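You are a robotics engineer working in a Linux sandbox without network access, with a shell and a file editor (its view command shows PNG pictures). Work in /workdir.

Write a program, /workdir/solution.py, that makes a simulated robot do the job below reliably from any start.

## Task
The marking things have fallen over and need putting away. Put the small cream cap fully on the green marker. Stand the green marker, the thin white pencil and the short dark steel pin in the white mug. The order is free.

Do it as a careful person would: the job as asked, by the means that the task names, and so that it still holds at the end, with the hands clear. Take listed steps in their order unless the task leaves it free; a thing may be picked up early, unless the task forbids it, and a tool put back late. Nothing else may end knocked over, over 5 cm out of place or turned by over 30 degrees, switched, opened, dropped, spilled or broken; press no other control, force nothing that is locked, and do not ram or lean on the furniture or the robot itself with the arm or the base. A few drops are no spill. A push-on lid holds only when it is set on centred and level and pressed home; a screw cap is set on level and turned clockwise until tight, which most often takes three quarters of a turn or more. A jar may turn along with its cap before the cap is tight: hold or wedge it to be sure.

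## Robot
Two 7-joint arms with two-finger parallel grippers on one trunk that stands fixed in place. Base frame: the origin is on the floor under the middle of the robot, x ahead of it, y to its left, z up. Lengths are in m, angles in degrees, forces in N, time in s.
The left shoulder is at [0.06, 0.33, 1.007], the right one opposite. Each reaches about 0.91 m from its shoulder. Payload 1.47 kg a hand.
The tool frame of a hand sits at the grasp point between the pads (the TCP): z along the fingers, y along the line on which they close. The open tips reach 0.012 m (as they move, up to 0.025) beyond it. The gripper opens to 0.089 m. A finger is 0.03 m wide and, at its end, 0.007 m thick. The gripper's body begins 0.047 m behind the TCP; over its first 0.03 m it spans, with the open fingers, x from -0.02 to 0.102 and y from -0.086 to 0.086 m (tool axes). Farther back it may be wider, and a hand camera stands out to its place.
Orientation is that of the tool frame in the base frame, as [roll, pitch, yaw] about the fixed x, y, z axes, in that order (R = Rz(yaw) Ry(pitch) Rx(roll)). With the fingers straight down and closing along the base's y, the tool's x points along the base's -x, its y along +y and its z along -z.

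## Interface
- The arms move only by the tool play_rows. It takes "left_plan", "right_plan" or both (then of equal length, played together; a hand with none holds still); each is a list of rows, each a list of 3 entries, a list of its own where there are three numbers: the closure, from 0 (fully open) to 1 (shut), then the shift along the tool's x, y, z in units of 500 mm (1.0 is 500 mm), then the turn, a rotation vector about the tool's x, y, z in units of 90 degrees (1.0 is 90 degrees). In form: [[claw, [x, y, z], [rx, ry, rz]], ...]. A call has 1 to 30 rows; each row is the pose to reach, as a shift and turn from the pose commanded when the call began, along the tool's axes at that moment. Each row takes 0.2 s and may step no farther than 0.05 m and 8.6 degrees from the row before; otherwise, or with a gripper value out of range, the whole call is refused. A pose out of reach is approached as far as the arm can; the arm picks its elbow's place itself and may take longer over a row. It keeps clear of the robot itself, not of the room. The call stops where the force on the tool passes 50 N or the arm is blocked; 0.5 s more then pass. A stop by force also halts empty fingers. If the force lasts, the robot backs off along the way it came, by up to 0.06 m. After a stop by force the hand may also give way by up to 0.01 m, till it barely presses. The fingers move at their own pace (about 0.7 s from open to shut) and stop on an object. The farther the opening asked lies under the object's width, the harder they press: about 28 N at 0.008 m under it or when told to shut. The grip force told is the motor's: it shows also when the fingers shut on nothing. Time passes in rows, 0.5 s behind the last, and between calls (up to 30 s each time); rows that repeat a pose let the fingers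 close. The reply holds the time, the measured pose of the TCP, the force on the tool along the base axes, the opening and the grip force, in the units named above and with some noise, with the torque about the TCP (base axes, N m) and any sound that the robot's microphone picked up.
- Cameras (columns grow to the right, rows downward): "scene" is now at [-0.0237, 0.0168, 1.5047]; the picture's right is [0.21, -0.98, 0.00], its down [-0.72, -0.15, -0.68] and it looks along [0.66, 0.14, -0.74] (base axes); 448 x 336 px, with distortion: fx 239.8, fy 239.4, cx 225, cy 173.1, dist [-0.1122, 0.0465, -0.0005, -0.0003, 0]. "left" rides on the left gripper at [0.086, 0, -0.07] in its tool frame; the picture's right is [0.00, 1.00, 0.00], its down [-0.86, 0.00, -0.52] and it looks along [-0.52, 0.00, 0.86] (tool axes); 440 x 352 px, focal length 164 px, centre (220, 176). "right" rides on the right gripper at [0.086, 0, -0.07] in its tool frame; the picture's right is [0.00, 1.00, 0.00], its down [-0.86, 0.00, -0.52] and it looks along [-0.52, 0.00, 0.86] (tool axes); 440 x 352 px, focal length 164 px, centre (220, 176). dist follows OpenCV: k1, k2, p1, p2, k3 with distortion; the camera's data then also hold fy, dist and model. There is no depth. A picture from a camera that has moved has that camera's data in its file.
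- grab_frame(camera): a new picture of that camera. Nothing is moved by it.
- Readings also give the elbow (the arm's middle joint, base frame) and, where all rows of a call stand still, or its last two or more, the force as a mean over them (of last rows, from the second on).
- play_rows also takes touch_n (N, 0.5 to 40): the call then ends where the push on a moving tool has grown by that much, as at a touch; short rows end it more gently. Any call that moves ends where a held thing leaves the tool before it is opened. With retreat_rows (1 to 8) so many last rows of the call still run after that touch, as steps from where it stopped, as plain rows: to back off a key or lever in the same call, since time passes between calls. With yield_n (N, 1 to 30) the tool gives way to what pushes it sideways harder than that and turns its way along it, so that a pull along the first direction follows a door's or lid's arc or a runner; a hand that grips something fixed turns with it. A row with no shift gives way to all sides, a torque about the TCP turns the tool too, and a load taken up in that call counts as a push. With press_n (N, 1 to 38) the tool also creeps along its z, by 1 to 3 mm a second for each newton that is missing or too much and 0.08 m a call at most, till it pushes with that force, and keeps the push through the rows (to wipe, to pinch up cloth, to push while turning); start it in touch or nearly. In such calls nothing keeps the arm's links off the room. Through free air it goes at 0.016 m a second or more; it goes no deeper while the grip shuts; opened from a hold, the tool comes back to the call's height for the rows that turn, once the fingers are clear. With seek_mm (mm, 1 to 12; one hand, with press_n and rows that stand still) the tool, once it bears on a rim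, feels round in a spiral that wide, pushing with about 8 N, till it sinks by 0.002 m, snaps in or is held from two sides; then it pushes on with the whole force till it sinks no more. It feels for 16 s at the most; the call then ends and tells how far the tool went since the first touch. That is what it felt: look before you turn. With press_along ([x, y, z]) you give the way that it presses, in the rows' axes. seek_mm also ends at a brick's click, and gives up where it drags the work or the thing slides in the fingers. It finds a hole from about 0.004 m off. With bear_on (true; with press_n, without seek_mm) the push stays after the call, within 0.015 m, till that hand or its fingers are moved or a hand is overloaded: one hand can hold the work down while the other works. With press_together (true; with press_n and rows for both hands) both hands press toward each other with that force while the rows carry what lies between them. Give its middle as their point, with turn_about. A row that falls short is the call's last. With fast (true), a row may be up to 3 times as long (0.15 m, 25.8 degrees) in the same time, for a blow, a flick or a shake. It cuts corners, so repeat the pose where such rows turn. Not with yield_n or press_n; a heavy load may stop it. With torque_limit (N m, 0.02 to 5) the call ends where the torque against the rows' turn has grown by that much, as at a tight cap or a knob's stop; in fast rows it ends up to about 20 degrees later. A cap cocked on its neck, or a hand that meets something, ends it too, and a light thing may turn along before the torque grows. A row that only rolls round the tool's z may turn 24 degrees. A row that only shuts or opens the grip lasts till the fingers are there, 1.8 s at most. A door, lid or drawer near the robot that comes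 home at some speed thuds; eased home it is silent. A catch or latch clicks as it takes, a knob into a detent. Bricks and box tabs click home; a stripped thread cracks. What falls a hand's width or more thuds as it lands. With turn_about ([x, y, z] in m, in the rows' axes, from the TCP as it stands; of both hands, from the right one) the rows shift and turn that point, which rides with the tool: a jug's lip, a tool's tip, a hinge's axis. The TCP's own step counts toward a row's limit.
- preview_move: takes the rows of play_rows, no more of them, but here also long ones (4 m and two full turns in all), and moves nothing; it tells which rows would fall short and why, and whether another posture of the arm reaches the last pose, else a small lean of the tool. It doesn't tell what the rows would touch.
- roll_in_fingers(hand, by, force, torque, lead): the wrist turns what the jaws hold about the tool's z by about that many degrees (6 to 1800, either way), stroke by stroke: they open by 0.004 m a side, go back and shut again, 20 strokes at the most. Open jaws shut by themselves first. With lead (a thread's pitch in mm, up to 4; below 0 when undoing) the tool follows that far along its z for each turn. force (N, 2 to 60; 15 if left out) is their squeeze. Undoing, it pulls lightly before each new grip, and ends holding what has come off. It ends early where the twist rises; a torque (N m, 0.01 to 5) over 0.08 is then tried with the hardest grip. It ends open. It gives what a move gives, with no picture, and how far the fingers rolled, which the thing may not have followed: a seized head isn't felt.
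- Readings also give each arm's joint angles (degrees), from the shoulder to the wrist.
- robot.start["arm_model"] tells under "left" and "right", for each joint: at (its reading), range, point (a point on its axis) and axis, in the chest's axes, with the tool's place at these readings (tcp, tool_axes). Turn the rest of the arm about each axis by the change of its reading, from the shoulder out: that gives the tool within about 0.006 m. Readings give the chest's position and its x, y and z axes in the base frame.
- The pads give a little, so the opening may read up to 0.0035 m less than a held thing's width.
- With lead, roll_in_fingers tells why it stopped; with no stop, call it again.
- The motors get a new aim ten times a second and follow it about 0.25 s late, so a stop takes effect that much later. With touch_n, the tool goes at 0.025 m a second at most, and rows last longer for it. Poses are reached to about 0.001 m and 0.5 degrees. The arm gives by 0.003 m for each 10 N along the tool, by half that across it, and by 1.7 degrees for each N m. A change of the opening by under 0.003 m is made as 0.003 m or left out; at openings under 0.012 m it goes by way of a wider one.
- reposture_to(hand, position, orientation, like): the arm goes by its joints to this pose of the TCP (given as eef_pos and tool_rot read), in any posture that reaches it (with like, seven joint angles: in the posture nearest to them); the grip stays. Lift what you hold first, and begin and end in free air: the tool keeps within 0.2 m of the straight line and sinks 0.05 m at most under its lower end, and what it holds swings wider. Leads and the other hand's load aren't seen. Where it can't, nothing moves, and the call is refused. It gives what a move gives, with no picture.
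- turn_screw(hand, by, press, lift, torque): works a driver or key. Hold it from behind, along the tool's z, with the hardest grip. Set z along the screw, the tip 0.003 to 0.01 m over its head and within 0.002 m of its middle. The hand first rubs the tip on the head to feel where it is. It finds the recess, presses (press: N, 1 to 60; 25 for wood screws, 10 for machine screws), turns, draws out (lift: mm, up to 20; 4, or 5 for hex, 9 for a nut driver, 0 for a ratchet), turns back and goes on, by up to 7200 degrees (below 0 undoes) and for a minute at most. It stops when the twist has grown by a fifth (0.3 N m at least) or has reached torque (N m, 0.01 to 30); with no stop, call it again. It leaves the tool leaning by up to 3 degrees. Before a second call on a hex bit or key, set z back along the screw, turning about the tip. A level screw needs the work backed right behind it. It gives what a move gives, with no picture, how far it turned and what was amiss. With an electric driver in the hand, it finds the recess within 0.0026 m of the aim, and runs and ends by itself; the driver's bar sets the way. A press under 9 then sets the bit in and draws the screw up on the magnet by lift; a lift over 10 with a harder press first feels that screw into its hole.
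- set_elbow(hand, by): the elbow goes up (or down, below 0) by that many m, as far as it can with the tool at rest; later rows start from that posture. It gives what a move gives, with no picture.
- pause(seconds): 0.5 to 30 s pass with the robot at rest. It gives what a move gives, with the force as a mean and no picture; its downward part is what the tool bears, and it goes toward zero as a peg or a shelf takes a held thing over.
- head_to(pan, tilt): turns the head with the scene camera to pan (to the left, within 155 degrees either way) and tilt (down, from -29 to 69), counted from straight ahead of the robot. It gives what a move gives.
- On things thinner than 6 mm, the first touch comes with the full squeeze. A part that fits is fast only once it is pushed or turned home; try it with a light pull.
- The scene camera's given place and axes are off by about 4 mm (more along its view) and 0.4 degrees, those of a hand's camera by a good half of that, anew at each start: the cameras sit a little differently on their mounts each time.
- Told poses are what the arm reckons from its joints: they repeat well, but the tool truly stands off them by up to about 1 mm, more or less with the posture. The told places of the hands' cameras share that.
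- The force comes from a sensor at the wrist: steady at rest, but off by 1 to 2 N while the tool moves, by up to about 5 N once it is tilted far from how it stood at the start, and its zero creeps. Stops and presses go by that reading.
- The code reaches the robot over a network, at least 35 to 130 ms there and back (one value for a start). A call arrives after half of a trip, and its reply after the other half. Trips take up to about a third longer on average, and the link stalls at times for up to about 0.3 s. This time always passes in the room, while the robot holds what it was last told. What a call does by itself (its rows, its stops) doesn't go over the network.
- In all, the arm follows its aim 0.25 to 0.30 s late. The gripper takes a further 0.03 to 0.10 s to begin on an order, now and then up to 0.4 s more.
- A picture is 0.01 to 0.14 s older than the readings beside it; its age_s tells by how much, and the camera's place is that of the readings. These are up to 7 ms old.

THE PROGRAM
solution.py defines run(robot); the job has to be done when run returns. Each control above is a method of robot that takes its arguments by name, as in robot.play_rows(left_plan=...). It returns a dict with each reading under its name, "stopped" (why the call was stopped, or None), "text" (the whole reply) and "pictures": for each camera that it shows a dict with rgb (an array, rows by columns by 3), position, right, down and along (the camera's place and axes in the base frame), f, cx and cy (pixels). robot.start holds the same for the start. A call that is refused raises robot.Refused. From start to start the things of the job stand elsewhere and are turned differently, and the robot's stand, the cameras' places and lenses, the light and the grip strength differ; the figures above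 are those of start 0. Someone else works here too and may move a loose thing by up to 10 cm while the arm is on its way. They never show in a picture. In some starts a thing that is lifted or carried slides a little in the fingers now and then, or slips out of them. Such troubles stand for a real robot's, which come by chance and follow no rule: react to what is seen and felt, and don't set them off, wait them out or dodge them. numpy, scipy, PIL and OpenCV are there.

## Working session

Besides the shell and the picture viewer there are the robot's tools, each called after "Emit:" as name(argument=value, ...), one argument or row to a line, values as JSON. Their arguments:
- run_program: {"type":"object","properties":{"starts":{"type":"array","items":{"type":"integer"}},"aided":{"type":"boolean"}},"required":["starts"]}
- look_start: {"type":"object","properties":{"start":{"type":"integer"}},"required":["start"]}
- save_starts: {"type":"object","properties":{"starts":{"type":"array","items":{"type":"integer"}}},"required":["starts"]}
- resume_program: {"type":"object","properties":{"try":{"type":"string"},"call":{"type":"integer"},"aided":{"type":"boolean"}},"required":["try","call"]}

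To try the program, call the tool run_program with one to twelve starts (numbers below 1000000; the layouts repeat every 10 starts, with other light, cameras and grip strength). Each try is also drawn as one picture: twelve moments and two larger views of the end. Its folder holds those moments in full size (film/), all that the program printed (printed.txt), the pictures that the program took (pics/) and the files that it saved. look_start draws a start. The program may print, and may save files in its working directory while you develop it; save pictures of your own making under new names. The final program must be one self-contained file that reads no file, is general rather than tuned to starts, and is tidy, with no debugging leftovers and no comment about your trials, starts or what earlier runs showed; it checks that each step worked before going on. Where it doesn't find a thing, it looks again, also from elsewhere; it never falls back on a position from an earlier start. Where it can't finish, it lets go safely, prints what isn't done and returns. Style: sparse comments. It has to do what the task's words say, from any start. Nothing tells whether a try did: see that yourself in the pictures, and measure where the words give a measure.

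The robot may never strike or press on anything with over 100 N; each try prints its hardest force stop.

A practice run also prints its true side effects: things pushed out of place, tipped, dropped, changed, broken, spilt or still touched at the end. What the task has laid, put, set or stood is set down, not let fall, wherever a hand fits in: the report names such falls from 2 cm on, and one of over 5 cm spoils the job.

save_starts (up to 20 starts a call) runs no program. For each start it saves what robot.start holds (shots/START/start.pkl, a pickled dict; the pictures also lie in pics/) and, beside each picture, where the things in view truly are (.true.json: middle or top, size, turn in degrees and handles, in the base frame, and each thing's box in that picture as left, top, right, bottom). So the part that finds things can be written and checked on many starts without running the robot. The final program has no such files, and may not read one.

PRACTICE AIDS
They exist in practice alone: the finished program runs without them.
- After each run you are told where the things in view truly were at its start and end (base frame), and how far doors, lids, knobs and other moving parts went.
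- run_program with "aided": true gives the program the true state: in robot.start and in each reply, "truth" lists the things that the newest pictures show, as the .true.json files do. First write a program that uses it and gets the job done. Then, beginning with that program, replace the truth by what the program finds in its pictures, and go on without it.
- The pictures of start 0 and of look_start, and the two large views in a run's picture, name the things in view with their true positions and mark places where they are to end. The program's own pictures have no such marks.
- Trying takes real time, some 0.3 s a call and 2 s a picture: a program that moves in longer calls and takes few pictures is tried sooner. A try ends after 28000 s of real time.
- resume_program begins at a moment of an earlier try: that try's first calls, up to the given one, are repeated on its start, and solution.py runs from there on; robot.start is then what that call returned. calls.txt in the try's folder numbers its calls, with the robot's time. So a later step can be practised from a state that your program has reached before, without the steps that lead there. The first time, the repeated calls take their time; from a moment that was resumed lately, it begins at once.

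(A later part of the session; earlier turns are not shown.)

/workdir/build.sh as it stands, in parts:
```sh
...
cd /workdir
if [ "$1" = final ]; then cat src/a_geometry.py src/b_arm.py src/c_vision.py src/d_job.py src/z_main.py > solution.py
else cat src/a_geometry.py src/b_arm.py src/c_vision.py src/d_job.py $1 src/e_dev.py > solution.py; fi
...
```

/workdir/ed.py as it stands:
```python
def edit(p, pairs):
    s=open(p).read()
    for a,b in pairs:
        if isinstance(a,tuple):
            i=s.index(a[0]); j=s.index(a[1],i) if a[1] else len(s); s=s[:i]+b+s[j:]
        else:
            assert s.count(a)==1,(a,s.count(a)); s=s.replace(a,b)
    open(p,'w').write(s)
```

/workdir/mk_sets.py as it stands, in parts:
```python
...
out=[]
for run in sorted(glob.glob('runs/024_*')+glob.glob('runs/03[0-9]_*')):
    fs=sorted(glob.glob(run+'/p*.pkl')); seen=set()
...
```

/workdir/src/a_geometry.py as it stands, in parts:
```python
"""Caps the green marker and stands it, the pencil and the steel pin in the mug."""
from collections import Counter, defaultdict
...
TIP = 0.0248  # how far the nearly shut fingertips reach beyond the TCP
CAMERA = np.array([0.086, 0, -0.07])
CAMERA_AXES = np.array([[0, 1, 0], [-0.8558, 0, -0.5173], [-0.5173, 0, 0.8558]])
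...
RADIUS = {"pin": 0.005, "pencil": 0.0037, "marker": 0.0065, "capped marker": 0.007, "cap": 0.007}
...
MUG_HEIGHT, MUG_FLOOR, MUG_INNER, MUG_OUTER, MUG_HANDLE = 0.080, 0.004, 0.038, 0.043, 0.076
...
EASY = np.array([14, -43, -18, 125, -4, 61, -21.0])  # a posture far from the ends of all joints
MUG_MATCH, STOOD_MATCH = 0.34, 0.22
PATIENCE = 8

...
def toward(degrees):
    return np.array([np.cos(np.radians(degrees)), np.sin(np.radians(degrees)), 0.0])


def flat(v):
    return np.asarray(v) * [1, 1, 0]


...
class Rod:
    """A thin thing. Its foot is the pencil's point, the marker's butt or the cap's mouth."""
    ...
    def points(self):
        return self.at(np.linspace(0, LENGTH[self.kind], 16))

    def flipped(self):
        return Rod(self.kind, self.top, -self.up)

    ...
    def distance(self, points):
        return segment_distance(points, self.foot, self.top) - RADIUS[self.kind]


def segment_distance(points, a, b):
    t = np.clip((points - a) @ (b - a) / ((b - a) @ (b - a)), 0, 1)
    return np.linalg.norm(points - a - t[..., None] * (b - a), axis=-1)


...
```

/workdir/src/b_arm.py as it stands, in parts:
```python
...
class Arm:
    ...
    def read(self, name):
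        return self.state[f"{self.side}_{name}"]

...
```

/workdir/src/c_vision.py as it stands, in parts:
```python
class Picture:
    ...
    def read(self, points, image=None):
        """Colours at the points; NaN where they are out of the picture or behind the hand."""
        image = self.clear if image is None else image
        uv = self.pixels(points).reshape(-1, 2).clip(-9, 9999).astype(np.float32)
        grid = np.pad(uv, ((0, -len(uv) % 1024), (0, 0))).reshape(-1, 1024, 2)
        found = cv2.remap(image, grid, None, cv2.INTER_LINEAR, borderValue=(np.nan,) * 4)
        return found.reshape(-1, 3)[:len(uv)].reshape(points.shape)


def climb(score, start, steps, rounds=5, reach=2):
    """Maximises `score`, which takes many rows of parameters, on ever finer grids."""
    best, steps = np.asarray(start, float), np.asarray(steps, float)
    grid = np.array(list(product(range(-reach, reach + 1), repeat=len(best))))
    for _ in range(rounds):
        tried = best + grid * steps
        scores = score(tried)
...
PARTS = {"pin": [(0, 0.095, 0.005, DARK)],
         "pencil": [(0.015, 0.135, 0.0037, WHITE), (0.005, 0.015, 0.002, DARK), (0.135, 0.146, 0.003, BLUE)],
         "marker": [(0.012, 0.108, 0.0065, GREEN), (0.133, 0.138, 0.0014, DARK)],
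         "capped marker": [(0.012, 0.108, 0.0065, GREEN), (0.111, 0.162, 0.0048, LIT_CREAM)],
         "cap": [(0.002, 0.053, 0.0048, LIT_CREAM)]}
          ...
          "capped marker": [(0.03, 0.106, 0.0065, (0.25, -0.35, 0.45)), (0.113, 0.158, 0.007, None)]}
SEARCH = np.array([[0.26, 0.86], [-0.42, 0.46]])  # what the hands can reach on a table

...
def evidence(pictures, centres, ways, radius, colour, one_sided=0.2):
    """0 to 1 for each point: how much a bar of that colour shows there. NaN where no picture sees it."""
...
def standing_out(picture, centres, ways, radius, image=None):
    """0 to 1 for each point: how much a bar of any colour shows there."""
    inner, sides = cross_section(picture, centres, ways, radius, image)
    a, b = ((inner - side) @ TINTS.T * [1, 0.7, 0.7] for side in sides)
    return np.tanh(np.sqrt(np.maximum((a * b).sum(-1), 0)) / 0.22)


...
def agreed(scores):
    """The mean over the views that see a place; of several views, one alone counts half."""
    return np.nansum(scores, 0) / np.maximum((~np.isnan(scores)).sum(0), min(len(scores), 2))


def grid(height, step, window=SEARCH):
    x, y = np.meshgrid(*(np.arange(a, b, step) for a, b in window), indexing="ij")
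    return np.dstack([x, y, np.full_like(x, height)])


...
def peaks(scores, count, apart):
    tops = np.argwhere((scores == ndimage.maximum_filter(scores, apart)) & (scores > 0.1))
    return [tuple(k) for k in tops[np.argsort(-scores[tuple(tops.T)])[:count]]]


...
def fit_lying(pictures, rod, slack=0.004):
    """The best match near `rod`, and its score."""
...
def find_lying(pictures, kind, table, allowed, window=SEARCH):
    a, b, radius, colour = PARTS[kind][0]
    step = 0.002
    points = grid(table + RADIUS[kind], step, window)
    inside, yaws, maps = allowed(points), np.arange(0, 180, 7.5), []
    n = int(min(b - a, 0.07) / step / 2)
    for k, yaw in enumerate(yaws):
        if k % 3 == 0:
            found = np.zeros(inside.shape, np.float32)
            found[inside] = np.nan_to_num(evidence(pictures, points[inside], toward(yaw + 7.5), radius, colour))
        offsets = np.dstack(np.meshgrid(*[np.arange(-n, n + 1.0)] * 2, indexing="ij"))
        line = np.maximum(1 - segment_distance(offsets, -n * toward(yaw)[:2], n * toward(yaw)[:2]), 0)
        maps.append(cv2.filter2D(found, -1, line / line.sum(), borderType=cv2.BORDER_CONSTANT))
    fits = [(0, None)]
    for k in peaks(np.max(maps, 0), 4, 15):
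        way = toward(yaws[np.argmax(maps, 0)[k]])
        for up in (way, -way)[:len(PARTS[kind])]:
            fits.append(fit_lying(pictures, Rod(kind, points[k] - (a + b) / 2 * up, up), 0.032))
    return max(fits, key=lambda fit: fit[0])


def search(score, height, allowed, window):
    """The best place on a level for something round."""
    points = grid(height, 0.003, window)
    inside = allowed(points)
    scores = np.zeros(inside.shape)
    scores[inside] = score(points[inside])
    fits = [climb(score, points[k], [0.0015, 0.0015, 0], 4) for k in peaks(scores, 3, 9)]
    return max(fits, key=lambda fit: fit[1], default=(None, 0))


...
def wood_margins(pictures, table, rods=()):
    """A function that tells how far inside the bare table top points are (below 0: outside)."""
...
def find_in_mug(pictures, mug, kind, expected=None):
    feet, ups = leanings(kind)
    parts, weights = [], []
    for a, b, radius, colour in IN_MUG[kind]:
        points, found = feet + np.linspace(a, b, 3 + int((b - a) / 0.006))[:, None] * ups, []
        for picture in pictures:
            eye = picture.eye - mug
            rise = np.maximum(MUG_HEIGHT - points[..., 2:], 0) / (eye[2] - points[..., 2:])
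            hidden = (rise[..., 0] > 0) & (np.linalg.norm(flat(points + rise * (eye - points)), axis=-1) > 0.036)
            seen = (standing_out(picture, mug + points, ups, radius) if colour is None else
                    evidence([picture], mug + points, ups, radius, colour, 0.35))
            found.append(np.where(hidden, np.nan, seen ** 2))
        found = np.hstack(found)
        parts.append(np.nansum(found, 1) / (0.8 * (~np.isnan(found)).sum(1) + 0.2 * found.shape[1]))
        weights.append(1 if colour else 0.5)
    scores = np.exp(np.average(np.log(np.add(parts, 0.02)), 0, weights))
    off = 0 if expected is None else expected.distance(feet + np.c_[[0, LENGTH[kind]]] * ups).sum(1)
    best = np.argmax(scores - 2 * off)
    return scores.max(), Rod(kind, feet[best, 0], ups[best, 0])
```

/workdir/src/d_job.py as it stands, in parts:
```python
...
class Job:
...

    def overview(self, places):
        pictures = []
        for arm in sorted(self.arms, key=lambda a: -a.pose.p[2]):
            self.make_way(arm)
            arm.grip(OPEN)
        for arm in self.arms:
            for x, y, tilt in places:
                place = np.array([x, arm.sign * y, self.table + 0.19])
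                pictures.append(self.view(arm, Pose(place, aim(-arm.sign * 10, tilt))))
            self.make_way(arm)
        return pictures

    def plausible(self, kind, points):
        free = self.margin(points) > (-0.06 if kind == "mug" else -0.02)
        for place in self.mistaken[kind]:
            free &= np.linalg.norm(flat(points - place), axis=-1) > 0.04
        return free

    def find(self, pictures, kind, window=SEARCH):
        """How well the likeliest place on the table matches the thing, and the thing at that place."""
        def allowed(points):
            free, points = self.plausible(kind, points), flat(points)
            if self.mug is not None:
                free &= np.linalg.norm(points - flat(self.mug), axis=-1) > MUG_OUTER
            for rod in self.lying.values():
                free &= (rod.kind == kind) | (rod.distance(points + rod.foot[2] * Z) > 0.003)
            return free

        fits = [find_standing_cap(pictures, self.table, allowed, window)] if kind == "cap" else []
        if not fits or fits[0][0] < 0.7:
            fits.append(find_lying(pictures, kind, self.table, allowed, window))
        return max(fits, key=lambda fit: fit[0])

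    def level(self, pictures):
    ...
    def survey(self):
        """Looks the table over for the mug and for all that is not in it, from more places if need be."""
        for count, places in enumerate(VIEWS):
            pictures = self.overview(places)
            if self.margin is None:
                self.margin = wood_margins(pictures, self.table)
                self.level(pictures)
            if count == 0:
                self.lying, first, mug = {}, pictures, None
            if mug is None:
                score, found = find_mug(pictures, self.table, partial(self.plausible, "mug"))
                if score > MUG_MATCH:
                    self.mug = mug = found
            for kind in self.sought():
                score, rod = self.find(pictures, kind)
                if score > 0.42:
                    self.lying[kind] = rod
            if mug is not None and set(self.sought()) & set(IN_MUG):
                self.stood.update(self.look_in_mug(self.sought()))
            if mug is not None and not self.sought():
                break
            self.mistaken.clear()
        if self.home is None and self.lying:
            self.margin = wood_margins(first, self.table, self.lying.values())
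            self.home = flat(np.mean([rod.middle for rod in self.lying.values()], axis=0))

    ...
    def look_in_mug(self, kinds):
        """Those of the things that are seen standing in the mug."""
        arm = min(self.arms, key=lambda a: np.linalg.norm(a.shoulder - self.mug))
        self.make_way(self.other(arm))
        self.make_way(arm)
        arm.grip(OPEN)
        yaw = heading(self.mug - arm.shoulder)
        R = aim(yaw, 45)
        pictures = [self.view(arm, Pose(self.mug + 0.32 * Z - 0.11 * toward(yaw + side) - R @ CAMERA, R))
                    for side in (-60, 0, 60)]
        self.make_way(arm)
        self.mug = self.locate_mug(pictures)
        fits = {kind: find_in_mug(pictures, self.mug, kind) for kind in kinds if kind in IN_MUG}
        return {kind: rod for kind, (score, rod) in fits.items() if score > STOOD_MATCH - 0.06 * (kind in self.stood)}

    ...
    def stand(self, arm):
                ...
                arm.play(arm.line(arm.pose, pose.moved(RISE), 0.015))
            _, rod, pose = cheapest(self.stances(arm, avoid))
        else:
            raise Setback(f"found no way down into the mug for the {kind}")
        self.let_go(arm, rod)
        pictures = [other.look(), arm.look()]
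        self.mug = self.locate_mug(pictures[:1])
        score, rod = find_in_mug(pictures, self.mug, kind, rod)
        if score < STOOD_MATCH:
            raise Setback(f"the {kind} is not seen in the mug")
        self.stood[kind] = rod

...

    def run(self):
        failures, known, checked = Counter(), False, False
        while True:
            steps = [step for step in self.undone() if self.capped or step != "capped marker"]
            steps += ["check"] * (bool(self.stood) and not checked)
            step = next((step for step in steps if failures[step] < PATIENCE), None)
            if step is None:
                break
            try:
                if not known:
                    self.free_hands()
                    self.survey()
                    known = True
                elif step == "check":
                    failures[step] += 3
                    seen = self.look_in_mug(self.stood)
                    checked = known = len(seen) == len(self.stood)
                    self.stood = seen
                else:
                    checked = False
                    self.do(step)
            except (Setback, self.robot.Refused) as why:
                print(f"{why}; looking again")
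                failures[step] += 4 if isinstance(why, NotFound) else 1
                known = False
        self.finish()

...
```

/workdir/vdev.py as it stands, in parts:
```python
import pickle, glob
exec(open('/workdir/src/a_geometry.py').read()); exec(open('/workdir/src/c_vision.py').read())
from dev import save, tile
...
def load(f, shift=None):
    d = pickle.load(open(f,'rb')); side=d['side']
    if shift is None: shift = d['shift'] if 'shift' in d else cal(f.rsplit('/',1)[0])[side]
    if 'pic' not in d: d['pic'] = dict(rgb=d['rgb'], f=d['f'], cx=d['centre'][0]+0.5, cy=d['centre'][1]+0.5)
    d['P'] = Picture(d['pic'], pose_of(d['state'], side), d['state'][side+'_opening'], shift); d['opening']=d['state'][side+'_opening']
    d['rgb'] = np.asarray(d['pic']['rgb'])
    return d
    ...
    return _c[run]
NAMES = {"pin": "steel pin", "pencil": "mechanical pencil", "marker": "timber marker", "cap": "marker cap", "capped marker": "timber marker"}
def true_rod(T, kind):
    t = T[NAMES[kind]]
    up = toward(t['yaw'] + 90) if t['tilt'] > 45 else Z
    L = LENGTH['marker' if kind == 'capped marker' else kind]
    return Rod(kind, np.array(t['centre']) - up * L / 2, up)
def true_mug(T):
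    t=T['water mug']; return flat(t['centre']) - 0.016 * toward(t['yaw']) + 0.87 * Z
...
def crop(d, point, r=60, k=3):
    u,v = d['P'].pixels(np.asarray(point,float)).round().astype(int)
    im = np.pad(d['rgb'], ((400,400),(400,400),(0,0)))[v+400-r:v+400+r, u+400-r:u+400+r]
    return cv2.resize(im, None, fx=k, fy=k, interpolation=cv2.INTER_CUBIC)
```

```bash
cd /workdir && python - <<'EOF'
from ed import edit
edit('src/c_vision.py', [(("        points, found = feet + np.linspace(a, b, 3 + int((b - a) / 0.006))", "        weights.append(1 if colour else 0.5)"),
'''        points, found, worth = feet + np.linspace(a, b, 3 + int((b - a) / 0.006))[:, None] * ups, [], []
        for picture in pictures:
            sight = picture.eye - mug - points
            rise = np.maximum(MUG_HEIGHT - points[..., 2:], 0) / sight[..., 2:]
            hidden = (rise[..., 0] > 0) & (np.linalg.norm(flat(points + rise * sight), axis=-1) > 0.036)
            seen = (standing_out(picture, mug + points, ups, radius) if colour is None else
                    evidence([picture], mug + points, ups, radius, colour, 0.35))
            found.append(np.where(hidden, np.nan, seen ** 2))
            # Seen end on, any shadow would pass for a rod.
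            worth.append(np.linalg.norm(np.cross(sight, ups), axis=-1) / np.linalg.norm(sight, axis=-1))
        found, worth = np.hstack(found), np.hstack(worth)
        parts.append(np.nansum(found * worth, 1) / (0.8 * (~np.isnan(found) * worth).sum(1) + 0.12 * found.shape[1]))
''')])
edit('src/a_geometry.py', [("MUG_MATCH, STOOD_MATCH = 0.34, 0.22\n", 'MUG_MATCH, STOOD_MATCH = 0.34, {"pin": 0.25, "pencil": 0.22, "capped marker": 0.15}\n')])
edit('src/d_job.py', [("if score > STOOD_MATCH - 0.06 * (kind in self.stood)}", "if score > STOOD_MATCH[kind]}"),
 ("        if score < STOOD_MATCH:\n", "        if score < STOOD_MATCH[kind]:\n"),
 ('''                    seen = self.look_in_mug(self.stood)
                    checked = known = len(seen) == len(self.stood)
                    self.stood = seen
''','''                    checked = known = self.recount()
'''),
 ('''    def run(self):
''','''    def recount(self):
        """Whether the long things still stand in the mug; they may hide the pin, which is too short to fall out."""
        long = set(self.stood) - {"pin"}
        missing = long - set(self.look_in_mug(long))
        for kind in missing:
            del self.stood[kind]
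        return not missing

    def run(self):
''')])
EOF
cat > mk_sets2.py <<'EOF'
from vdev import *
import itertools
out=[]
for run in sorted(glob.glob('runs/02[0-9]_*')+glob.glob('runs/03[0-9]_*')):
    fs=sorted(glob.glob(run+'/p*.pkl')); seen=set()
    for tag,g in itertools.groupby(fs,key=lambda f:f.split('_',2)[-1][:-4]):
        g=list(g)
        if tag=='overview' and len(g)>=6:
            s=g[:6]; d=pickle.load(open(s[-1],'rb')); T=d['truth']; t=T['steel pin']; t0=pickle.load(open(s[0],'rb'))['truth'].get('steel pin')
            if t['centre'][2]>0.88 or t0 is None or np.linalg.norm(np.subtract(t0['centre'],t['centre']))>0.002: continue
            key=tuple(np.round(t['centre'],2))
            if key in seen: continue
            seen.add(key)
            nxt=fs[fs.index(s[-1])+1:][:1]
            table=pickle.load(open(nxt[0],'rb'))['table'] if nxt else d['table']
            out.append((s,table))
pickle.dump(out,open('/tmp/sets2.pkl','wb')); print(len(out), sorted({s[0].split('/')[1][:3] for s,t in out}), np.round(np.percentile([t for s,t in out],[0,10,50,90,100]),4))
EOF
python mk_sets2.py
```

```text
63 ['024', '030', '031', '034', '035', '036'] [0.865  0.8665 0.8685 0.8707 0.8715]
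```

```bash
cd /workdir && cat > t18.py <<'EOF'
from vdev import *
import warnings, sys; warnings.simplefilter('ignore')
from multiprocessing import Pool
S=pickle.load(open('/tmp/sets2.pkl','rb'))
def job(i):
    fs,table=S[i]; D=[load(f) for f in fs]; P=[d['P'] for d in D]; T=D[-1]['truth']
    out=[]
    for kind in ('pin','pencil','marker'):
        t=T[NAMES[kind]]
        if t['centre'][2]>0.885: out.append(None); continue
        tr=true_rod(T,kind); tr.foot[2]=table+RADIUS[kind]
        fits=[fit_lying(P,r) for r in (tr,tr.flipped())]; s,r=max(fits,key=lambda f:f[0])
        each=[fit_lying([p],r)[0] for p in P]; seen=[(~np.isnan(p.read(r.points())[:,0])).mean() for p in P]
        dist=[np.linalg.norm(p.eye-r.middle) for p in P]
        out.append((s,each,seen,dist))
    return out
with Pool(2) as p: R=p.map(job,range(len(S)))
for j,kind in enumerate(('pin','pencil','marker')):
    rows=sorted([(r[j],S[i]) for i,r in enumerate(R) if r[j]],key=lambda x:x[0][0])
    print(kind,len(rows),np.round(np.percentile([r[0][0] for r in rows],[0,10,50,90]),2))
    for r,s in rows[:8]: print('  ',s[0][0],round(s[1],4),round(r[0],2),np.round(r[1],2),np.round(r[2],1),np.round(r[3],2))
EOF
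time python t18.py
```

```text
pin 63 [0.39 0.76 0.89 0.93]
   runs/035_start65/p001_overview.pkl 0.8707 0.39 [0.86 0.66 0.35 0.75 0.75 0.35] [1. 1. 0. 1. 1. 0.] [0.36 0.3  0.33 0.34 0.29 0.32]
   runs/034_start65/p124_overview.pkl 0.8707 0.55 [0.55 0.52 0.36 0.73 0.65 0.52] [1.  1.  0.8 1.  1.  1. ] [0.35 0.31 0.32 0.36 0.3  0.32]
   runs/030_start43/p001_overview.pkl 0.8685 0.68 [0.93 0.9  0.71 0.65 0.25 0.82] [1.  1.  0.8 1.  1.  1. ] [0.36 0.3  0.32 0.35 0.3  0.31]
   runs/031_start59/p021_overview.pkl 0.8703 0.72 [0.92 0.86 0.91 0.94 0.94 0.94] [1. 1. 1. 1. 1. 1.] [0.42 0.33 0.37 0.3  0.3  0.29]
   runs/024_start35/p001_overview.pkl 0.865 0.73 [0.91 0.86 0.35 0.67 0.68 0.35] [1.  1.  0.  1.  1.  0.1] [0.36 0.3  0.33 0.35 0.3  0.32]
   runs/034_start65/p001_overview.pkl 0.867 0.74 [0.86 0.66 0.35 0.77 0.77 0.35] [1.  1.  0.  1.  1.  0.1] [0.35 0.3  0.33 0.34 0.29 0.31]
   runs/034_start68/p001_overview.pkl 0.8695 0.76 [0.82 0.8  0.62 0.78 0.75 0.74] [1.  1.  0.7 1.  1.  1. ] [0.38 0.31 0.34 0.32 0.29 0.3 ]
   runs/034_start66/p001_overview.pkl 0.8665 0.77 [0.96 0.94 0.57 0.73 0.7  0.59] [1.  1.  0.6 1.  1.  1. ] [0.38 0.32 0.34 0.32 0.3  0.31]
pencil 55 [0.04 0.69 0.74 0.8 ]
   runs/034_start64/p038_overview.pkl 0.8704 0.04 [0.05 0.13 0.07 0.08 0.07 0.22] [1.  0.9 1.  1.  1.  0.4] [0.3  0.29 0.29 0.4  0.32 0.36]
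   runs/034_start64/p029_overview.pkl 0.8704 0.04 [0.06 0.1  0.08 0.07 0.06 0.23] [1.  1.  1.  1.  1.  0.4] [0.3  0.29 0.3  0.4  0.32 0.36]
   runs/030_start43/p001_overview.pkl 0.8685 0.64 [0.75 0.74 0.74 0.6  0.5  0.74] [1. 1. 1. 1. 1. 1.] [0.31 0.3  0.3  0.41 0.33 0.36]
   runs/024_start32/p001_overview.pkl 0.8675 0.65 [0.8  0.78 0.5  0.52 0.7  0.52] [1.  1.  0.4 1.  1.  0.6] [0.35 0.3  0.32 0.35 0.3  0.32]
   runs/030_start49/p001_overview.pkl 0.868 0.69 [0.74 0.74 0.45 0.67 0.75 0.62] [1.  1.  0.4 1.  1.  1. ] [0.35 0.3  0.32 0.34 0.29 0.31]
   runs/036_start79/p001_overview.pkl 0.8695 0.69 [0.54 0.68 0.46 0.8  0.84 0.7 ] [1.  1.  0.4 1.  1.  1. ] [0.35 0.29 0.32 0.33 0.29 0.31]
   runs/031_start59/p021_overview.pkl 0.8703 0.69 [0.75 0.74 0.45 0.82 0.81 0.58] [1.  1.  0.3 1.  1.  0.8] [0.36 0.3  0.32 0.34 0.29 0.31]
   runs/034_start68/p001_overview.pkl 0.8695 0.7 [0.68 0.71 0.85 0.64 0.66 0.48] [1.  1.  1.  1.  1.  0.2] [0.32 0.29 0.3  0.37 0.31 0.33]
marker 55 [0.39 0.62 0.71 0.75]
   runs/034_start64/p038_overview.pkl 0.8704 0.39 [0.39 0.45 0.39 0.46 0.5  0.42] [1.  1.  1.  1.  1.  0.8] [0.3  0.29 0.29 0.41 0.33 0.36]
   runs/034_start64/p029_overview.pkl 0.8704 0.4 [0.41 0.45 0.42 0.47 0.51 0.43] [1.  1.  1.  1.  1.  0.8] [0.3  0.29 0.29 0.41 0.33 0.36]
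   runs/031_start59/p021_overview.pkl 0.8703 0.48 [0.54 0.6  0.55 0.67 0.66 0.38] [1.  1.  1.  1.  1.  0.6] [0.32 0.3  0.3  0.38 0.31 0.34]
   runs/030_start43/p001_overview.pkl 0.8685 0.53 [0.67 0.73 0.51 0.29 0.15 0.71] [1.  1.  0.8 1.  1.  1. ] [0.31 0.35 0.32 0.5  0.4  0.44]
   runs/034_start65/p124_overview.pkl 0.8707 0.59 [0.62 0.46 0.6  0.84 0.77 0.78] [1.  0.9 0.8 1.  1.  1. ] [0.3  0.32 0.31 0.44 0.35 0.4 ]
   runs/034_start64/p020_overview.pkl 0.8706 0.62 [0.67 0.69 0.67 0.7  0.69 0.57] [1.  1.  1.  1.  1.  0.8] [0.3  0.29 0.29 0.41 0.33 0.36]
   runs/035_start65/p001_overview.pkl 0.8707 0.62 [0.64 0.47 0.57 0.82 0.76 0.79] [1.  0.8 0.8 1.  1.  1. ] [0.3  0.32 0.31 0.44 0.35 0.4 ]
   runs/030_start46/p020_overview.pkl 0.8699 0.63 [0.68 0.72 0.68 0.7  0.69 0.7 ] [1. 1. 1. 1. 1. 1.] [0.3  0.29 0.29 0.41 0.33 0.36]
real	0m30.620s
user	0m58.669s
sys	0m0.651s
```

```bash
cd /workdir && cat > t19.py <<'EOF'
from vdev import *
import warnings, sys; warnings.simplefilter('ignore')
from multiprocessing import Pool
S=pickle.load(open('/tmp/sets2.pkl','rb'))
def cands(pictures, kind, table, allowed, window=SEARCH):
    a, b, radius, colour = PARTS[kind][0]
    step = 0.002
    points = grid(table + RADIUS[kind], step, window)
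    inside, yaws, maps = allowed(points), np.arange(0, 180, 7.5), []
    n = int(min(b - a, 0.07) / step / 2)
    for k, yaw in enumerate(yaws):
        if k % 3 == 0:
            found = np.zeros(inside.shape, np.float32)
            found[inside] = np.nan_to_num(evidence(pictures, points[inside], toward(yaw + 7.5), radius, colour))
        offsets = np.dstack(np.meshgrid(*[np.arange(-n, n + 1.0)] * 2, indexing="ij"))
        line = np.maximum(1 - segment_distance(offsets, -n * toward(yaw)[:2], n * toward(yaw)[:2]), 0)
        maps.append(cv2.filter2D(found, -1, line / line.sum(), borderType=cv2.BORDER_CONSTANT))
    fits = []
    for k in peaks(np.max(maps, 0), 4, 15):
        way = toward(yaws[np.argmax(maps, 0)[k]])
        fits.append(max([fit_lying(pictures, Rod(kind, points[k] - (a + b) / 2 * up, up), 0.032) for up in (way, -way)[:len(PARTS[kind])]],key=lambda f:f[0]))
    return fits
def job(i):
    fs,table=S[i]; D=[load(f) for f in fs]; P=[d['P'] for d in D]; T=D[-1]['truth']; table=0.8705
    margin=wood_margins(P,table); mug=true_mug(T); out=[]; prior=[]
    for kind in ('marker','pencil','pin'):
        t=T[NAMES[kind]]; tr=true_rod(T,kind) if t['centre'][2]<0.885 else None
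        capped=np.linalg.norm(np.subtract(T['marker cap']['centre'],T['timber marker']['centre']))<0.068 and T['marker cap']['tilt']>45
        if kind=='marker' and capped: 
            kind='capped marker'
        def allowed(p):
            ok=(margin(p)>-0.02)&(np.linalg.norm(flat(p-mug),axis=-1)>MUG_OUTER)
            for r in prior: ok&=r.distance(flat(p)+r.foot[2]*Z)>0.003
            return ok
        for s,r in cands(P,kind,table,allowed):
            each=[fit_lying([p],r)[0] if np.isnan(p.read(r.points())[:,0]).mean()<0.3 else np.nan for p in P]
            true=tr is not None and np.linalg.norm(flat(tr.middle-r.middle))<0.025 and abs(tr.up@r.up)>0.97
            out.append((kind,bool(true),s,float(agreed(np.array(each))),np.round(each,2),fs[0],np.round(r.middle,3)))
        if tr is not None: prior.append(tr)
    return out
with Pool(2) as p: R=sum(p.map(job,range(len(S))),[])
pickle.dump(R,open('/tmp/R2.pkl','wb'))
for kind in ('pin','pencil','marker','capped marker'):
    for j in (2,3):
        best={}
        for r in R:
            if r[0]==kind and r[1]: best[r[5]]=max(best.get(r[5],0),r[j])
        a=np.sort(list(best.values())); b=np.sort([r[j] for r in R if r[0]==kind and not r[1]])
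        print(kind,'joint' if j==2 else 'each ',len(a),np.round(a[:7],2),len(b),np.round(b[-7:],2))
EOF
time python t19.py
```

```text
Still running in the background as job /tmp/bash_jobs.1000/44ac0c6e7ac1 (pid 7630).
```

```bash
cd /workdir && cat /tmp/bash_jobs.1000/44ac0c6e7ac1/stdout /tmp/bash_jobs.1000/44ac0c6e7ac1/stderr; python - <<'EOF'
import pickle
R=pickle.load(open('/tmp/R2.pkl','rb'))
for kind in ('pin','pencil','marker','capped marker'):
    for r in sorted([r for r in R if r[0]==kind and not r[1]],key=lambda r:-r[3])[:5]: print(r[0],round(r[2],2),round(r[3],2),*r[4:])
EOF
```

```text
pin joint 63 [0.37 0.42 0.51 0.55 0.6  0.61 0.62] 179 [0.49 0.49 0.51 0.51 0.53 0.59 0.6 ]
pin each  63 [0.55 0.71 0.74 0.76 0.77 0.78 0.78] 179 [0.68 0.68 0.69 0.72 0.73 0.74 0.75]
pencil joint 53 [0.66 0.67 0.68 0.68 0.69 0.69 0.69] 149 [0.23 0.24 0.26 0.47 0.68 0.68 0.69]
pencil each  53 [0.68 0.71 0.71 0.71 0.72 0.73 0.73] 149 [0.28 0.28 0.28 0.48 0.65 0.65 0.66]
marker joint 48 [0.52 0.52 0.54 0.6  0.6  0.6  0.62] 18 [0.11 0.11 0.15 0.15 0.16 0.2  0.21]
marker each  48 [0.51 0.65 0.66 0.66 0.67 0.68 0.68] 18 [0.14 0.15 0.16 0.18 0.19 0.19 0.22]
capped marker joint 7 [0.48 0.49 0.51 0.65 0.66 0.67 0.67] 7 [0.11 0.11 0.11 0.11 0.12 0.12 0.14]
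capped marker each  7 [0.54 0.55 0.63 0.7  0.7  0.71 0.73] 7 [0.06 0.07 0.07 0.09 0.09 0.09 0.14]

real	11m27.399s
user	22m20.008s
sys	0m7.711s
pin 0.59 0.75 [ nan 0.81 0.53  nan  nan 0.89] runs/031_start61/p021_overview.pkl [0.851 0.289 0.876]
pin 0.6 0.74 [ nan 0.81 0.53  nan  nan 0.89] runs/031_start61/p001_overview.pkl [0.847 0.289 0.876]
pin 0.45 0.73 [ nan 0.88 0.42  nan  nan 0.88] runs/031_start58/p001_overview.pkl [0.809 0.238 0.876]
pin 0.47 0.72 [ nan  nan 0.57  nan  nan 0.87] runs/034_start68/p001_overview.pkl [0.847 0.241 0.876]
pin 0.51 0.69 [ nan 0.75 0.45  nan  nan 0.86] runs/036_start79/p050_overview.pkl [0.804 0.188 0.876]
pencil 0.69 0.66 [0.66 0.76 0.61 0.67 0.59  nan] runs/034_start64/p038_overview.pkl [0.459 0.091 0.874]
pencil 0.68 0.65 [0.63 0.76 0.61 0.63 0.59  nan] runs/034_start64/p029_overview.pkl [0.458 0.091 0.874]
pencil 0.68 0.65 [0.63 0.75 0.61 0.63 0.59  nan] runs/034_start64/p029_overview.pkl [0.458 0.091 0.874]
pencil 0.47 0.48 [0.43 0.54 0.49 0.45 0.48  nan] runs/034_start64/p038_overview.pkl [0.473 0.089 0.874]
pencil 0.17 0.28 [0.26 0.24 0.25 0.51 0.22 0.22] runs/030_start46/p020_overview.pkl [0.688 0.255 0.874]
marker 0.2 0.22 [ nan  nan 0.07  nan  nan 0.38] runs/034_start68/p001_overview.pkl [0.864 0.238 0.877]
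marker 0.11 0.19 [ nan 0.14  nan  nan 0.23  nan] runs/031_start60/p001_overview.pkl [0.343 0.005 0.877]
marker 0.11 0.19 [ nan 0.14  nan  nan 0.23  nan] runs/031_start60/p001_overview.pkl [0.343 0.005 0.877]
marker 0.16 0.18 [ nan  nan 0.1   nan  nan 0.27] runs/036_start79/p050_overview.pkl [0.824 0.186 0.877]
marker 0.11 0.16 [ nan 0.02 0.28 0.1  0.23 0.17] runs/036_start79/p050_overview.pkl [ 0.701 -0.274  0.877]
capped marker 0.11 0.14 [ nan 0.14  nan 0.14  nan  nan] runs/030_start46/p020_overview.pkl [0.341 0.07  0.878]
capped marker 0.14 0.09 [ nan  nan  nan  nan 0.18  nan] runs/034_start64/p020_overview.pkl [ 0.341 -0.054  0.878]
capped marker 0.12 0.09 [ nan  nan  nan  nan 0.18  nan] runs/034_start64/p020_overview.pkl [ 0.34  -0.029  0.878]
capped marker 0.12 0.09 [ nan  nan  nan  nan 0.18  nan] runs/034_start64/p020_overview.pkl [ 0.34  -0.029  0.878]
capped marker 0.11 0.07 [ nan  nan  nan  nan 0.14  nan] runs/034_start64/p038_overview.pkl [ 0.34  -0.039  0.878]
```

```bash
cd /workdir && cat > t20.py <<'EOF'
from vdev import *
R=pickle.load(open('/tmp/R2.pkl','rb')); S={s[0]:s for s,t in pickle.load(open('/tmp/sets2.pkl','rb'))}
F=sorted([r for r in R if r[0]=='pin' and not r[1]],key=lambda r:-r[3])
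print([(round(r[3],2),round(r[2],2),r[6][:2].tolist()) for r in F[:40]])
ims=[]
for r in F[:12]:
    k=int(np.nanargmax(r[4])); d=load(S[r[5]][k]); im=crop(d,r[6],50,3).copy(); cv2.circle(im,(150,150),3,(255,0,0),-1); ims.append(im)
cv2.imwrite('v/a.png',np.vstack([np.hstack(ims[i:i+4]) for i in (0,4,8)])[...,::-1])
EOF
python t20.py
```

```text
[(0.75, np.float64(0.59), [0.851, 0.289]), (0.74, np.float64(0.6), [0.847, 0.289]), (0.73, np.float64(0.45), [0.809, 0.238]), (0.72, np.float64(0.47), [0.847, 0.241]), (0.69, np.float64(0.51), [0.804, 0.188]), (0.68, np.float64(0.49), [0.868, 0.238]), (0.68, np.float64(0.49), [0.868, 0.238]), (0.68, np.float64(0.49), [0.868, 0.238]), (0.68, np.float64(0.53), [0.838, 0.187]), (0.65, np.float64(0.44), [0.848, 0.19]), (0.63, np.float64(0.4), [0.818, -0.186]), (0.63, np.float64(0.51), [0.851, 0.239]), (0.62, np.float64(0.3), [0.808, 0.289]), (0.62, np.float64(0.41), [0.819, -0.188]), (0.6, np.float64(0.47), [0.851, 0.238]), (0.59, np.float64(0.42), [0.836, 0.19]), (0.59, np.float64(0.42), [0.836, 0.19]), (0.59, np.float64(0.48), [0.86, -0.127]), (0.59, np.float64(0.46), [0.8, 0.238]), (0.59, np.float64(0.46), [0.8, 0.238]), (0.58, np.float64(0.4), [0.848, 0.24]), (0.57, np.float64(0.4), [0.824, -0.125]), (0.57, np.float64(0.32), [0.795, 0.289]), (0.54, np.float64(0.37), [0.825, -0.187]), (0.53, np.float64(0.45), [0.819, -0.109]), (0.53, np.float64(0.43), [0.861, -0.083]), (0.53, np.float64(0.4), [0.818, -0.107]), (0.53, np.float64(0.42), [0.8, 0.237]), (0.52, np.float64(0.31), [0.793, 0.29]), (0.48, np.float64(0.45), [0.729, 0.398]), (0.48, np.float64(0.45), [0.729, 0.398]), (0.48, np.float64(0.45), [0.729, 0.398]), (0.47, np.float64(0.33), [0.603, 0.296]), (0.47, np.float64(0.32), [0.595, 0.294]), (0.46, np.float64(0.27), [0.512, 0.292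]), (0.45, np.float64(0.37), [0.845, -0.126]), (0.45, np.float64(0.25), [0.448, 0.19]), (0.44, np.float64(0.41), [0.654, 0.434]), (0.42, np.float64(0.29), [0.464, 0.293]), (0.42, np.float64(0.4), [0.681, 0.434])]
```

View /workdir/v/a.png

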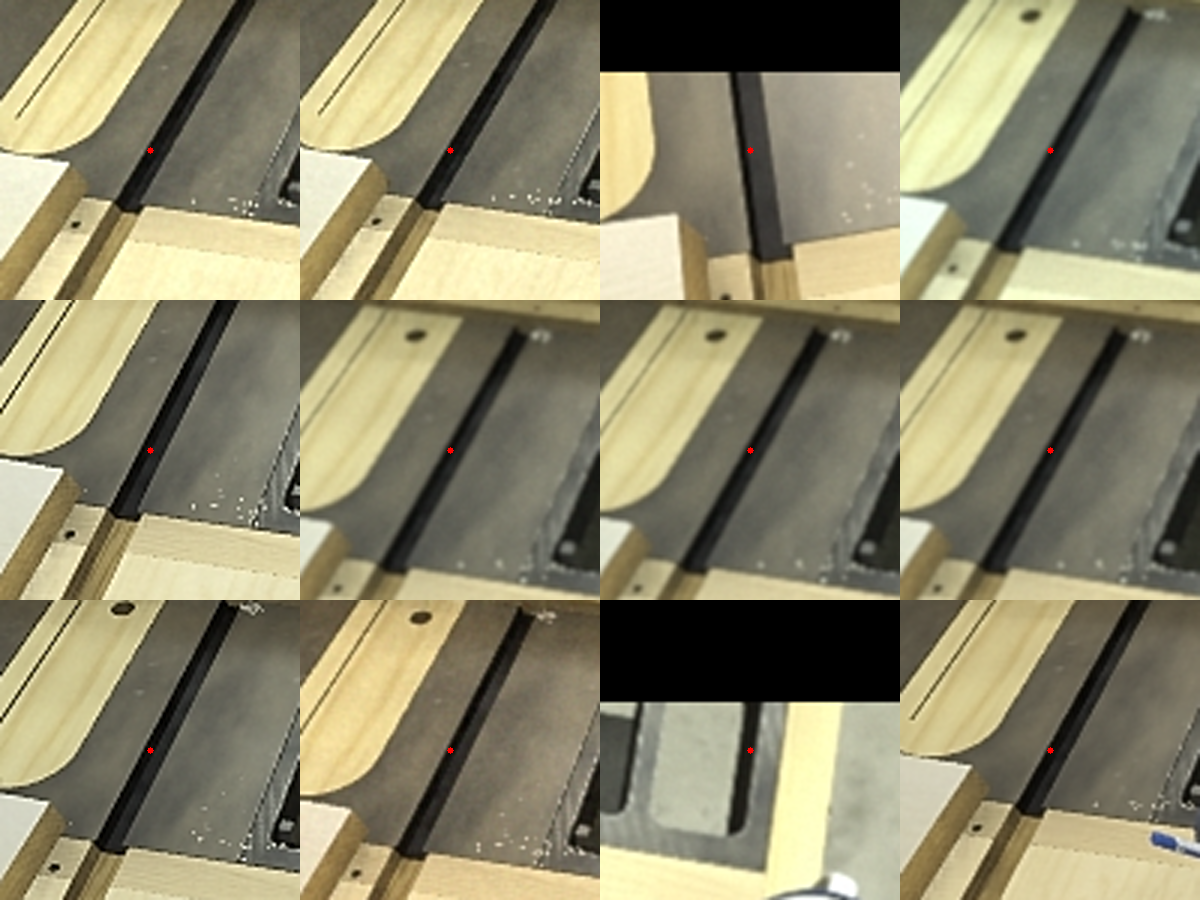

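```bash
cd /workdir && cat > t21.py <<'EOF'
from vdev import *
import warnings; warnings.simplefilter('ignore')
R=pickle.load(open('/tmp/R2.pkl','rb')); S={s[0]:s for s,t in pickle.load(open('/tmp/sets2.pkl','rb'))}
M={}
A=[];B=[]
for r in R:
    if r[0]!='pin': continue
    if r[5] not in M: M[r[5]]=wood_margins([load(f)['P'] for f in S[r[5]]],0.8705)
    m=float(M[r[5]](r[6][None])[0]); (A if r[1] else B).append((round(r[3],2),round(float(r[2]),2),round(m,3),r[6][:2].tolist()))
print('true',sorted(A,key=lambda a:a[2])[:10]); print(sorted(A)[:6])
for b in sorted(B)[::-1][:45]: print(b)
EOF
python t21.py
```

```text
true [(0.81, 0.79, -0.005, [0.447, -0.01]), (0.93, 0.77, -0.005, [0.424, 0.012]), (0.93, 0.77, -0.005, [0.424, 0.012]), (0.87, 0.7, -0.005, [0.499, -0.061]), (0.87, 0.7, -0.005, [0.499, -0.061]), (0.92, 0.85, -0.005, [0.545, 0.003]), (0.93, 0.86, -0.005, [0.479, 0.004]), (0.74, 0.37, -0.005, [0.441, -0.008]), (0.93, 0.84, -0.005, [0.449, -0.009]), (0.93, 0.84, -0.005, [0.449, -0.009])]
[(0.55, 0.55, 0.004, [0.532, 0.019]), (0.71, 0.6, 0.091, [0.549, -0.009]), (0.74, 0.37, -0.005, [0.441, -0.008]), (0.76, 0.51, 0.096, [0.449, -0.01]), (0.76, 0.51, 0.096, [0.449, -0.01]), (0.77, 0.42, 0.094, [0.448, -0.007])]
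(0.75, 0.59, -0.011, [0.851, 0.289])
(0.74, 0.6, -0.014, [0.847, 0.289])
(0.73, 0.45, -0.02, [0.809, 0.238])
(0.72, 0.47, -0.01, [0.847, 0.241])
(0.69, 0.51, -0.013, [0.804, 0.188])
(0.68, 0.53, -0.02, [0.838, 0.187])
(0.68, 0.49, -1.0, [0.868, 0.238])
(0.68, 0.49, -1.0, [0.868, 0.238])
(0.68, 0.49, -1.0, [0.868, 0.238])
(0.65, 0.44, -0.02, [0.848, 0.19])
(0.63, 0.51, -0.015, [0.851, 0.239])
(0.63, 0.4, -0.011, [0.818, -0.186])
(0.62, 0.41, -0.001, [0.819, -0.188])
(0.62, 0.3, -0.023, [0.808, 0.289])
(0.6, 0.47, -0.014, [0.851, 0.238])
(0.59, 0.48, -1.0, [0.86, -0.127])
(0.59, 0.46, -0.026, [0.8, 0.238])
(0.59, 0.46, -0.026, [0.8, 0.238])
(0.59, 0.42, -0.018, [0.836, 0.19])
(0.59, 0.42, -0.018, [0.836, 0.19])
(0.58, 0.4, -0.015, [0.848, 0.24])
(0.57, 0.4, 0.01, [0.824, -0.125])
(0.57, 0.32, -0.015, [0.795, 0.289])
(0.54, 0.37, -0.008, [0.825, -0.187])
(0.53, 0.45, -0.014, [0.819, -0.109])
(0.53, 0.43, -1.0, [0.861, -0.083])
(0.53, 0.42, -0.018, [0.8, 0.237])
(0.53, 0.4, -0.021, [0.818, -0.107])
(0.52, 0.31, -0.015, [0.793, 0.29])
(0.48, 0.45, -0.007, [0.729, 0.398])
(0.48, 0.45, -0.007, [0.729, 0.398])
(0.48, 0.45, -0.007, [0.729, 0.398])
(0.47, 0.33, -0.009, [0.603, 0.296])
(0.47, 0.32, -0.011, [0.595, 0.294])
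(0.46, 0.27, -0.013, [0.512, 0.292])
(0.45, 0.37, 0.007, [0.845, -0.126])
(0.45, 0.25, -0.015, [0.448, 0.19])
(0.44, 0.41, -0.001, [0.654, 0.434])
(0.42, 0.4, 0.008, [0.681, 0.434])
(0.42, 0.31, -0.019, [0.816, -0.141])
(0.42, 0.29, -0.012, [0.464, 0.293])
(0.41, 0.38, -0.014, [0.466, 0.291])
(0.41, 0.38, -0.014, [0.466, 0.291])
(0.41, 0.35, 0.005, [0.73, 0.4])
(0.41, 0.35, 0.001, [0.819, -0.126])
```

```bash
cd /workdir && cat > t21.py <<'EOF'
from vdev import *
import warnings; warnings.simplefilter('ignore')
R=pickle.load(open('/tmp/R2.pkl','rb')); S={s[0]:s for s,t in pickle.load(open('/tmp/sets2.pkl','rb'))}
M={}
A=[];B=[]
ring=np.array([toward(a) for a in range(0,360,30)])
for r in R:
    if r[5] not in M: M[r[5]]=wood_margins([load(f)['P'] for f in S[r[5]]],0.8705)
    m=M[r[5]](r[6]+0.035*ring); 
    if r[1] or r[0]=='pin': (A if r[1] else B).append((round(r[3],2),round(float((m>0).mean()),2),round(float(m.max()),3),round(float(m.mean()),3),r[0],r[6][:2].tolist()))
for k in (1,2,3): print('true',sorted(A,key=lambda a:a[k])[:5])
for b in sorted(B)[::-1][:45]: print(b)
EOF
python t21.py
```

```text
true [(0.92, 0.67, 0.032, 0.012, 'pin', [0.545, 0.003]), (0.66, 0.83, 0.041, 0.021, 'marker', [0.572, 0.206]), (0.78, 0.83, 0.033, 0.019, 'pencil', [0.545, 0.088]), (0.78, 0.83, 0.033, 0.019, 'pencil', [0.545, 0.088]), (0.68, 0.83, 0.039, 0.021, 'marker', [0.522, 0.108])]
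true [(0.92, 0.67, 0.032, 0.012, 'pin', [0.545, 0.003]), (0.93, 0.83, 0.032, 0.019, 'pin', [0.479, 0.004]), (0.9, 1.0, 0.032, 0.02, 'pin', [0.501, 0.007]), (0.78, 0.83, 0.033, 0.019, 'pencil', [0.545, 0.088]), (0.78, 0.83, 0.033, 0.019, 'pencil', [0.545, 0.088])]
true [(0.92, 0.67, 0.032, 0.012, 'pin', [0.545, 0.003]), (0.55, 0.83, 0.036, 0.016, 'pin', [0.532, 0.019]), (0.76, 0.83, 0.035, 0.018, 'pencil', [0.445, 0.09]), (0.76, 0.83, 0.035, 0.018, 'pencil', [0.445, 0.09]), (0.75, 0.83, 0.036, 0.018, 'marker', [0.523, 0.158])]
(0.75, 0.5, 0.022, -0.411, 'pin', [0.851, 0.289])
(0.74, 0.42, 0.019, -0.413, 'pin', [0.847, 0.289])
(0.73, 0.08, 0.011, -0.019, 'pin', [0.809, 0.238])
(0.72, 0.5, 0.024, -0.41, 'pin', [0.847, 0.241])
(0.69, 0.33, 0.02, -0.007, 'pin', [0.804, 0.188])
(0.68, 0.33, 0.016, -0.415, 'pin', [0.838, 0.187])
(0.68, 0.17, 0.007, -0.591, 'pin', [0.868, 0.238])
(0.68, 0.17, 0.007, -0.591, 'pin', [0.868, 0.238])
(0.68, 0.17, 0.007, -0.591, 'pin', [0.868, 0.238])
(0.65, 0.25, 0.015, -0.423, 'pin', [0.848, 0.19])
(0.63, 0.5, 0.019, -0.411, 'pin', [0.851, 0.239])
(0.63, 0.42, 0.024, -0.004, 'pin', [0.818, -0.186])
(0.62, 0.58, 0.027, 0.006, 'pin', [0.819, -0.188])
(0.62, 0.33, 0.014, -0.015, 'pin', [0.808, 0.289])
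(0.6, 0.25, 0.021, -0.424, 'pin', [0.851, 0.238])
(0.59, 0.25, 0.016, -0.264, 'pin', [0.836, 0.19])
(0.59, 0.25, 0.016, -0.264, 'pin', [0.836, 0.19])
(0.59, 0.17, 0.01, -0.584, 'pin', [0.86, -0.127])
(0.59, 0.17, 0.007, -0.017, 'pin', [0.8, 0.238])
(0.59, 0.17, 0.007, -0.017, 'pin', [0.8, 0.238])
(0.58, 0.17, 0.017, -0.422, 'pin', [0.848, 0.24])
(0.57, 0.42, 0.016, -0.009, 'pin', [0.795, 0.289])
(0.57, 0.08, 0.005, -0.094, 'pin', [0.824, -0.125])
(0.54, 0.67, 0.027, -0.24, 'pin', [0.825, -0.187])
(0.53, 0.67, 0.014, 0.002, 'pin', [0.819, -0.109])
(0.53, 0.5, 0.012, 0.0, 'pin', [0.818, -0.107])
(0.53, 0.33, 0.022, -0.008, 'pin', [0.8, 0.237])
(0.53, 0.25, 0.011, -0.584, 'pin', [0.861, -0.083])
(0.52, 0.42, 0.015, -0.007, 'pin', [0.793, 0.29])
(0.48, 0.0, -0.01, -0.028, 'pin', [0.729, 0.398])
(0.48, 0.0, -0.01, -0.028, 'pin', [0.729, 0.398])
(0.48, 0.0, -0.01, -0.028, 'pin', [0.729, 0.398])
(0.47, 0.83, 0.021, 0.007, 'pin', [0.595, 0.294])
(0.47, 0.67, 0.021, 0.007, 'pin', [0.603, 0.296])
(0.46, 0.83, 0.027, 0.011, 'pin', [0.512, 0.292])
(0.45, 0.83, 0.025, 0.011, 'pin', [0.448, 0.19])
(0.45, 0.0, -0.004, -0.424, 'pin', [0.845, -0.126])
(0.44, 0.42, 0.036, -0.25, 'pin', [0.654, 0.434])
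(0.42, 0.67, 0.028, 0.008, 'pin', [0.464, 0.293])
(0.42, 0.58, 0.032, -0.242, 'pin', [0.681, 0.434])
(0.42, 0.42, 0.02, -0.018, 'pin', [0.816, -0.141])
(0.41, 0.83, 0.028, 0.012, 'pin', [0.458, 0.238])
(0.41, 0.83, 0.026, 0.011, 'pin', [0.393, 0.291])
(0.41, 0.67, 0.031, 0.011, 'pin', [0.449, 0.296])
(0.41, 0.67, 0.026, 0.008, 'pin', [0.466, 0.291])
```

```bash
cd /workdir && python - <<'EOF'
from ed import edit
edit('src/c_vision.py', [(("        for up in (way, -way)[:len(PARTS[kind])]:", "def search("),
'''        starts = [Rod(kind, points[k] - (a + b) / 2 * up, up) for up in (way, -way)[:len(PARTS[kind])]]
        _, rod = best_of(fit_lying(pictures, start, 0.032) for start in starts)
        if allowed(rod.points()).mean() > 0.5:
            # Each view is rated by itself, as they may differ by more than the thing is wide.
            fits.append((agreed([fit_lying([p], rod)[0] if p.shows(rod.points()) else np.nan for p in pictures]), rod))
    return best_of(fits)


'''),
("    return max(fits, key=lambda fit: fit[1], default=(None, 0))\n", "    return max(fits, key=lambda fit: fit[1], default=(None, 0))\n"),
('''        return found.reshape(-1, 3)[:len(uv)].reshape(points.shape)
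''','''        return found.reshape(-1, 3)[:len(uv)].reshape(points.shape)

    def shows(self, points):
        return np.isnan(self.read(points)).mean() < 0.4


def best_of(fits):
    return max(fits, key=lambda fit: fit[0])
'''),
])
edit('src/d_job.py', [("        return max(fits, key=lambda fit: fit[0])\n", "        return best_of(fits)\n"),
('''            free, points = self.plausible(kind, points), flat(points)
''','''            free, points = self.plausible(kind, points), flat(points)
            free &= np.min([np.linalg.norm(points - flat(arm.shoulder), axis=-1) for arm in self.arms], axis=0) < REACH
'''),
("                if score > 0.42:\n                    self.lying[kind] = rod", "                if score > (0.52 if kind == \"pin\" else 0.42):  # grooves look much like the pin\n                    self.lying[kind] = rod")])
edit('src/a_geometry.py', [("CAMERA = np.array(", "REACH = 0.72  # from the shoulder, for a grasp from above\nCAMERA = np.array(")])
edit('src/c_vision.py', [("SEARCH = np.array([[0.26, 0.86], [-0.42, 0.46]])  # what the hands can reach on a table", "SEARCH = np.array([[0.26, 0.86], [-0.42, 0.46]])  # what the hands can look over")])
EOF
grep -n "def agreed" -A4 src/c_vision.py; for s in 0 1 2 3 4 5 6 7 8 9; do python - <<EOF
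import json,glob
f=glob.glob('/workdir/shots/$s/pics/*scene*.true.json') or glob.glob('/workdir/shots/$s/*scene*.true.json')
T=json.load(open(f[0])); T=T if isinstance(T,list) else T.get('things',T)
print($s,[(t['name'].split()[-1],t['centre'][:2]) for t in T if 'centre' in t and t['name'].split()[-1] in ('marker','mug','pencil','pin','cap')])
EOF
done
```

```text
127:def agreed(scores):
128-    """The mean over the views that see a place; of several views, one alone counts half."""
129-    return np.nansum(scores, 0) / np.maximum((~np.isnan(scores)).sum(0), min(len(scores), 2))
130-
131-
0 [('marker', [0.521, 0.159]), ('mug', [0.679, -0.086]), ('pencil', [0.493, 0.039]), ('pin', [0.497, -0.06]), ('cap', [0.53, -0.131])]
1 [('marker', [0.571, 0.209]), ('mug', [0.734, -0.041]), ('pencil', [0.543, 0.089]), ('pin', [0.547, -0.01]), ('cap', [0.58, -0.081])]
2 [('marker', [0.521, 0.109]), ('mug', [0.691, 0.088]), ('pencil', [0.493, -0.011]), ('pin', [0.497, -0.11]), ('cap', [0.53, -0.181])]
3 [('marker', [0.571, 0.209]), ('mug', [0.723, 0.044]), ('pencil', [0.543, 0.089]), ('pin', [0.547, -0.01]), ('cap', [0.58, -0.081])]
4 [('marker', [0.521, 0.159]), ('mug', [0.687, -0.006]), ('pencil', [0.493, 0.039]), ('pin', [0.497, -0.06]), ('cap', [0.53, -0.131])]
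5 [('marker', [0.471, 0.209]), ('mug', [0.587, -0.067]), ('pencil', [0.443, 0.089]), ('pin', [0.447, -0.01]), ('cap', [0.48, -0.081])]
6 [('marker', [0.521, 0.159]), ('mug', [0.659, -0.048]), ('pencil', [0.493, 0.039]), ('pin', [0.497, -0.06]), ('cap', [0.53, -0.131])]
7 [('marker', [0.571, 0.159]), ('mug', [0.741, 0.015]), ('pencil', [0.543, 0.039]), ('pin', [0.548, -0.06]), ('cap', [0.58, -0.131])]
8 [('marker', [0.521, 0.159]), ('mug', [0.684, -0.114]), ('pencil', [0.493, 0.039]), ('pin', [0.497, -0.06]), ('cap', [0.53, -0.131])]
9 [('marker', [0.521, 0.109]), ('mug', [0.641, -0.198]), ('pencil', [0.493, -0.011]), ('pin', [0.497, -0.11]), ('cap', [0.53, -0.181])]
```

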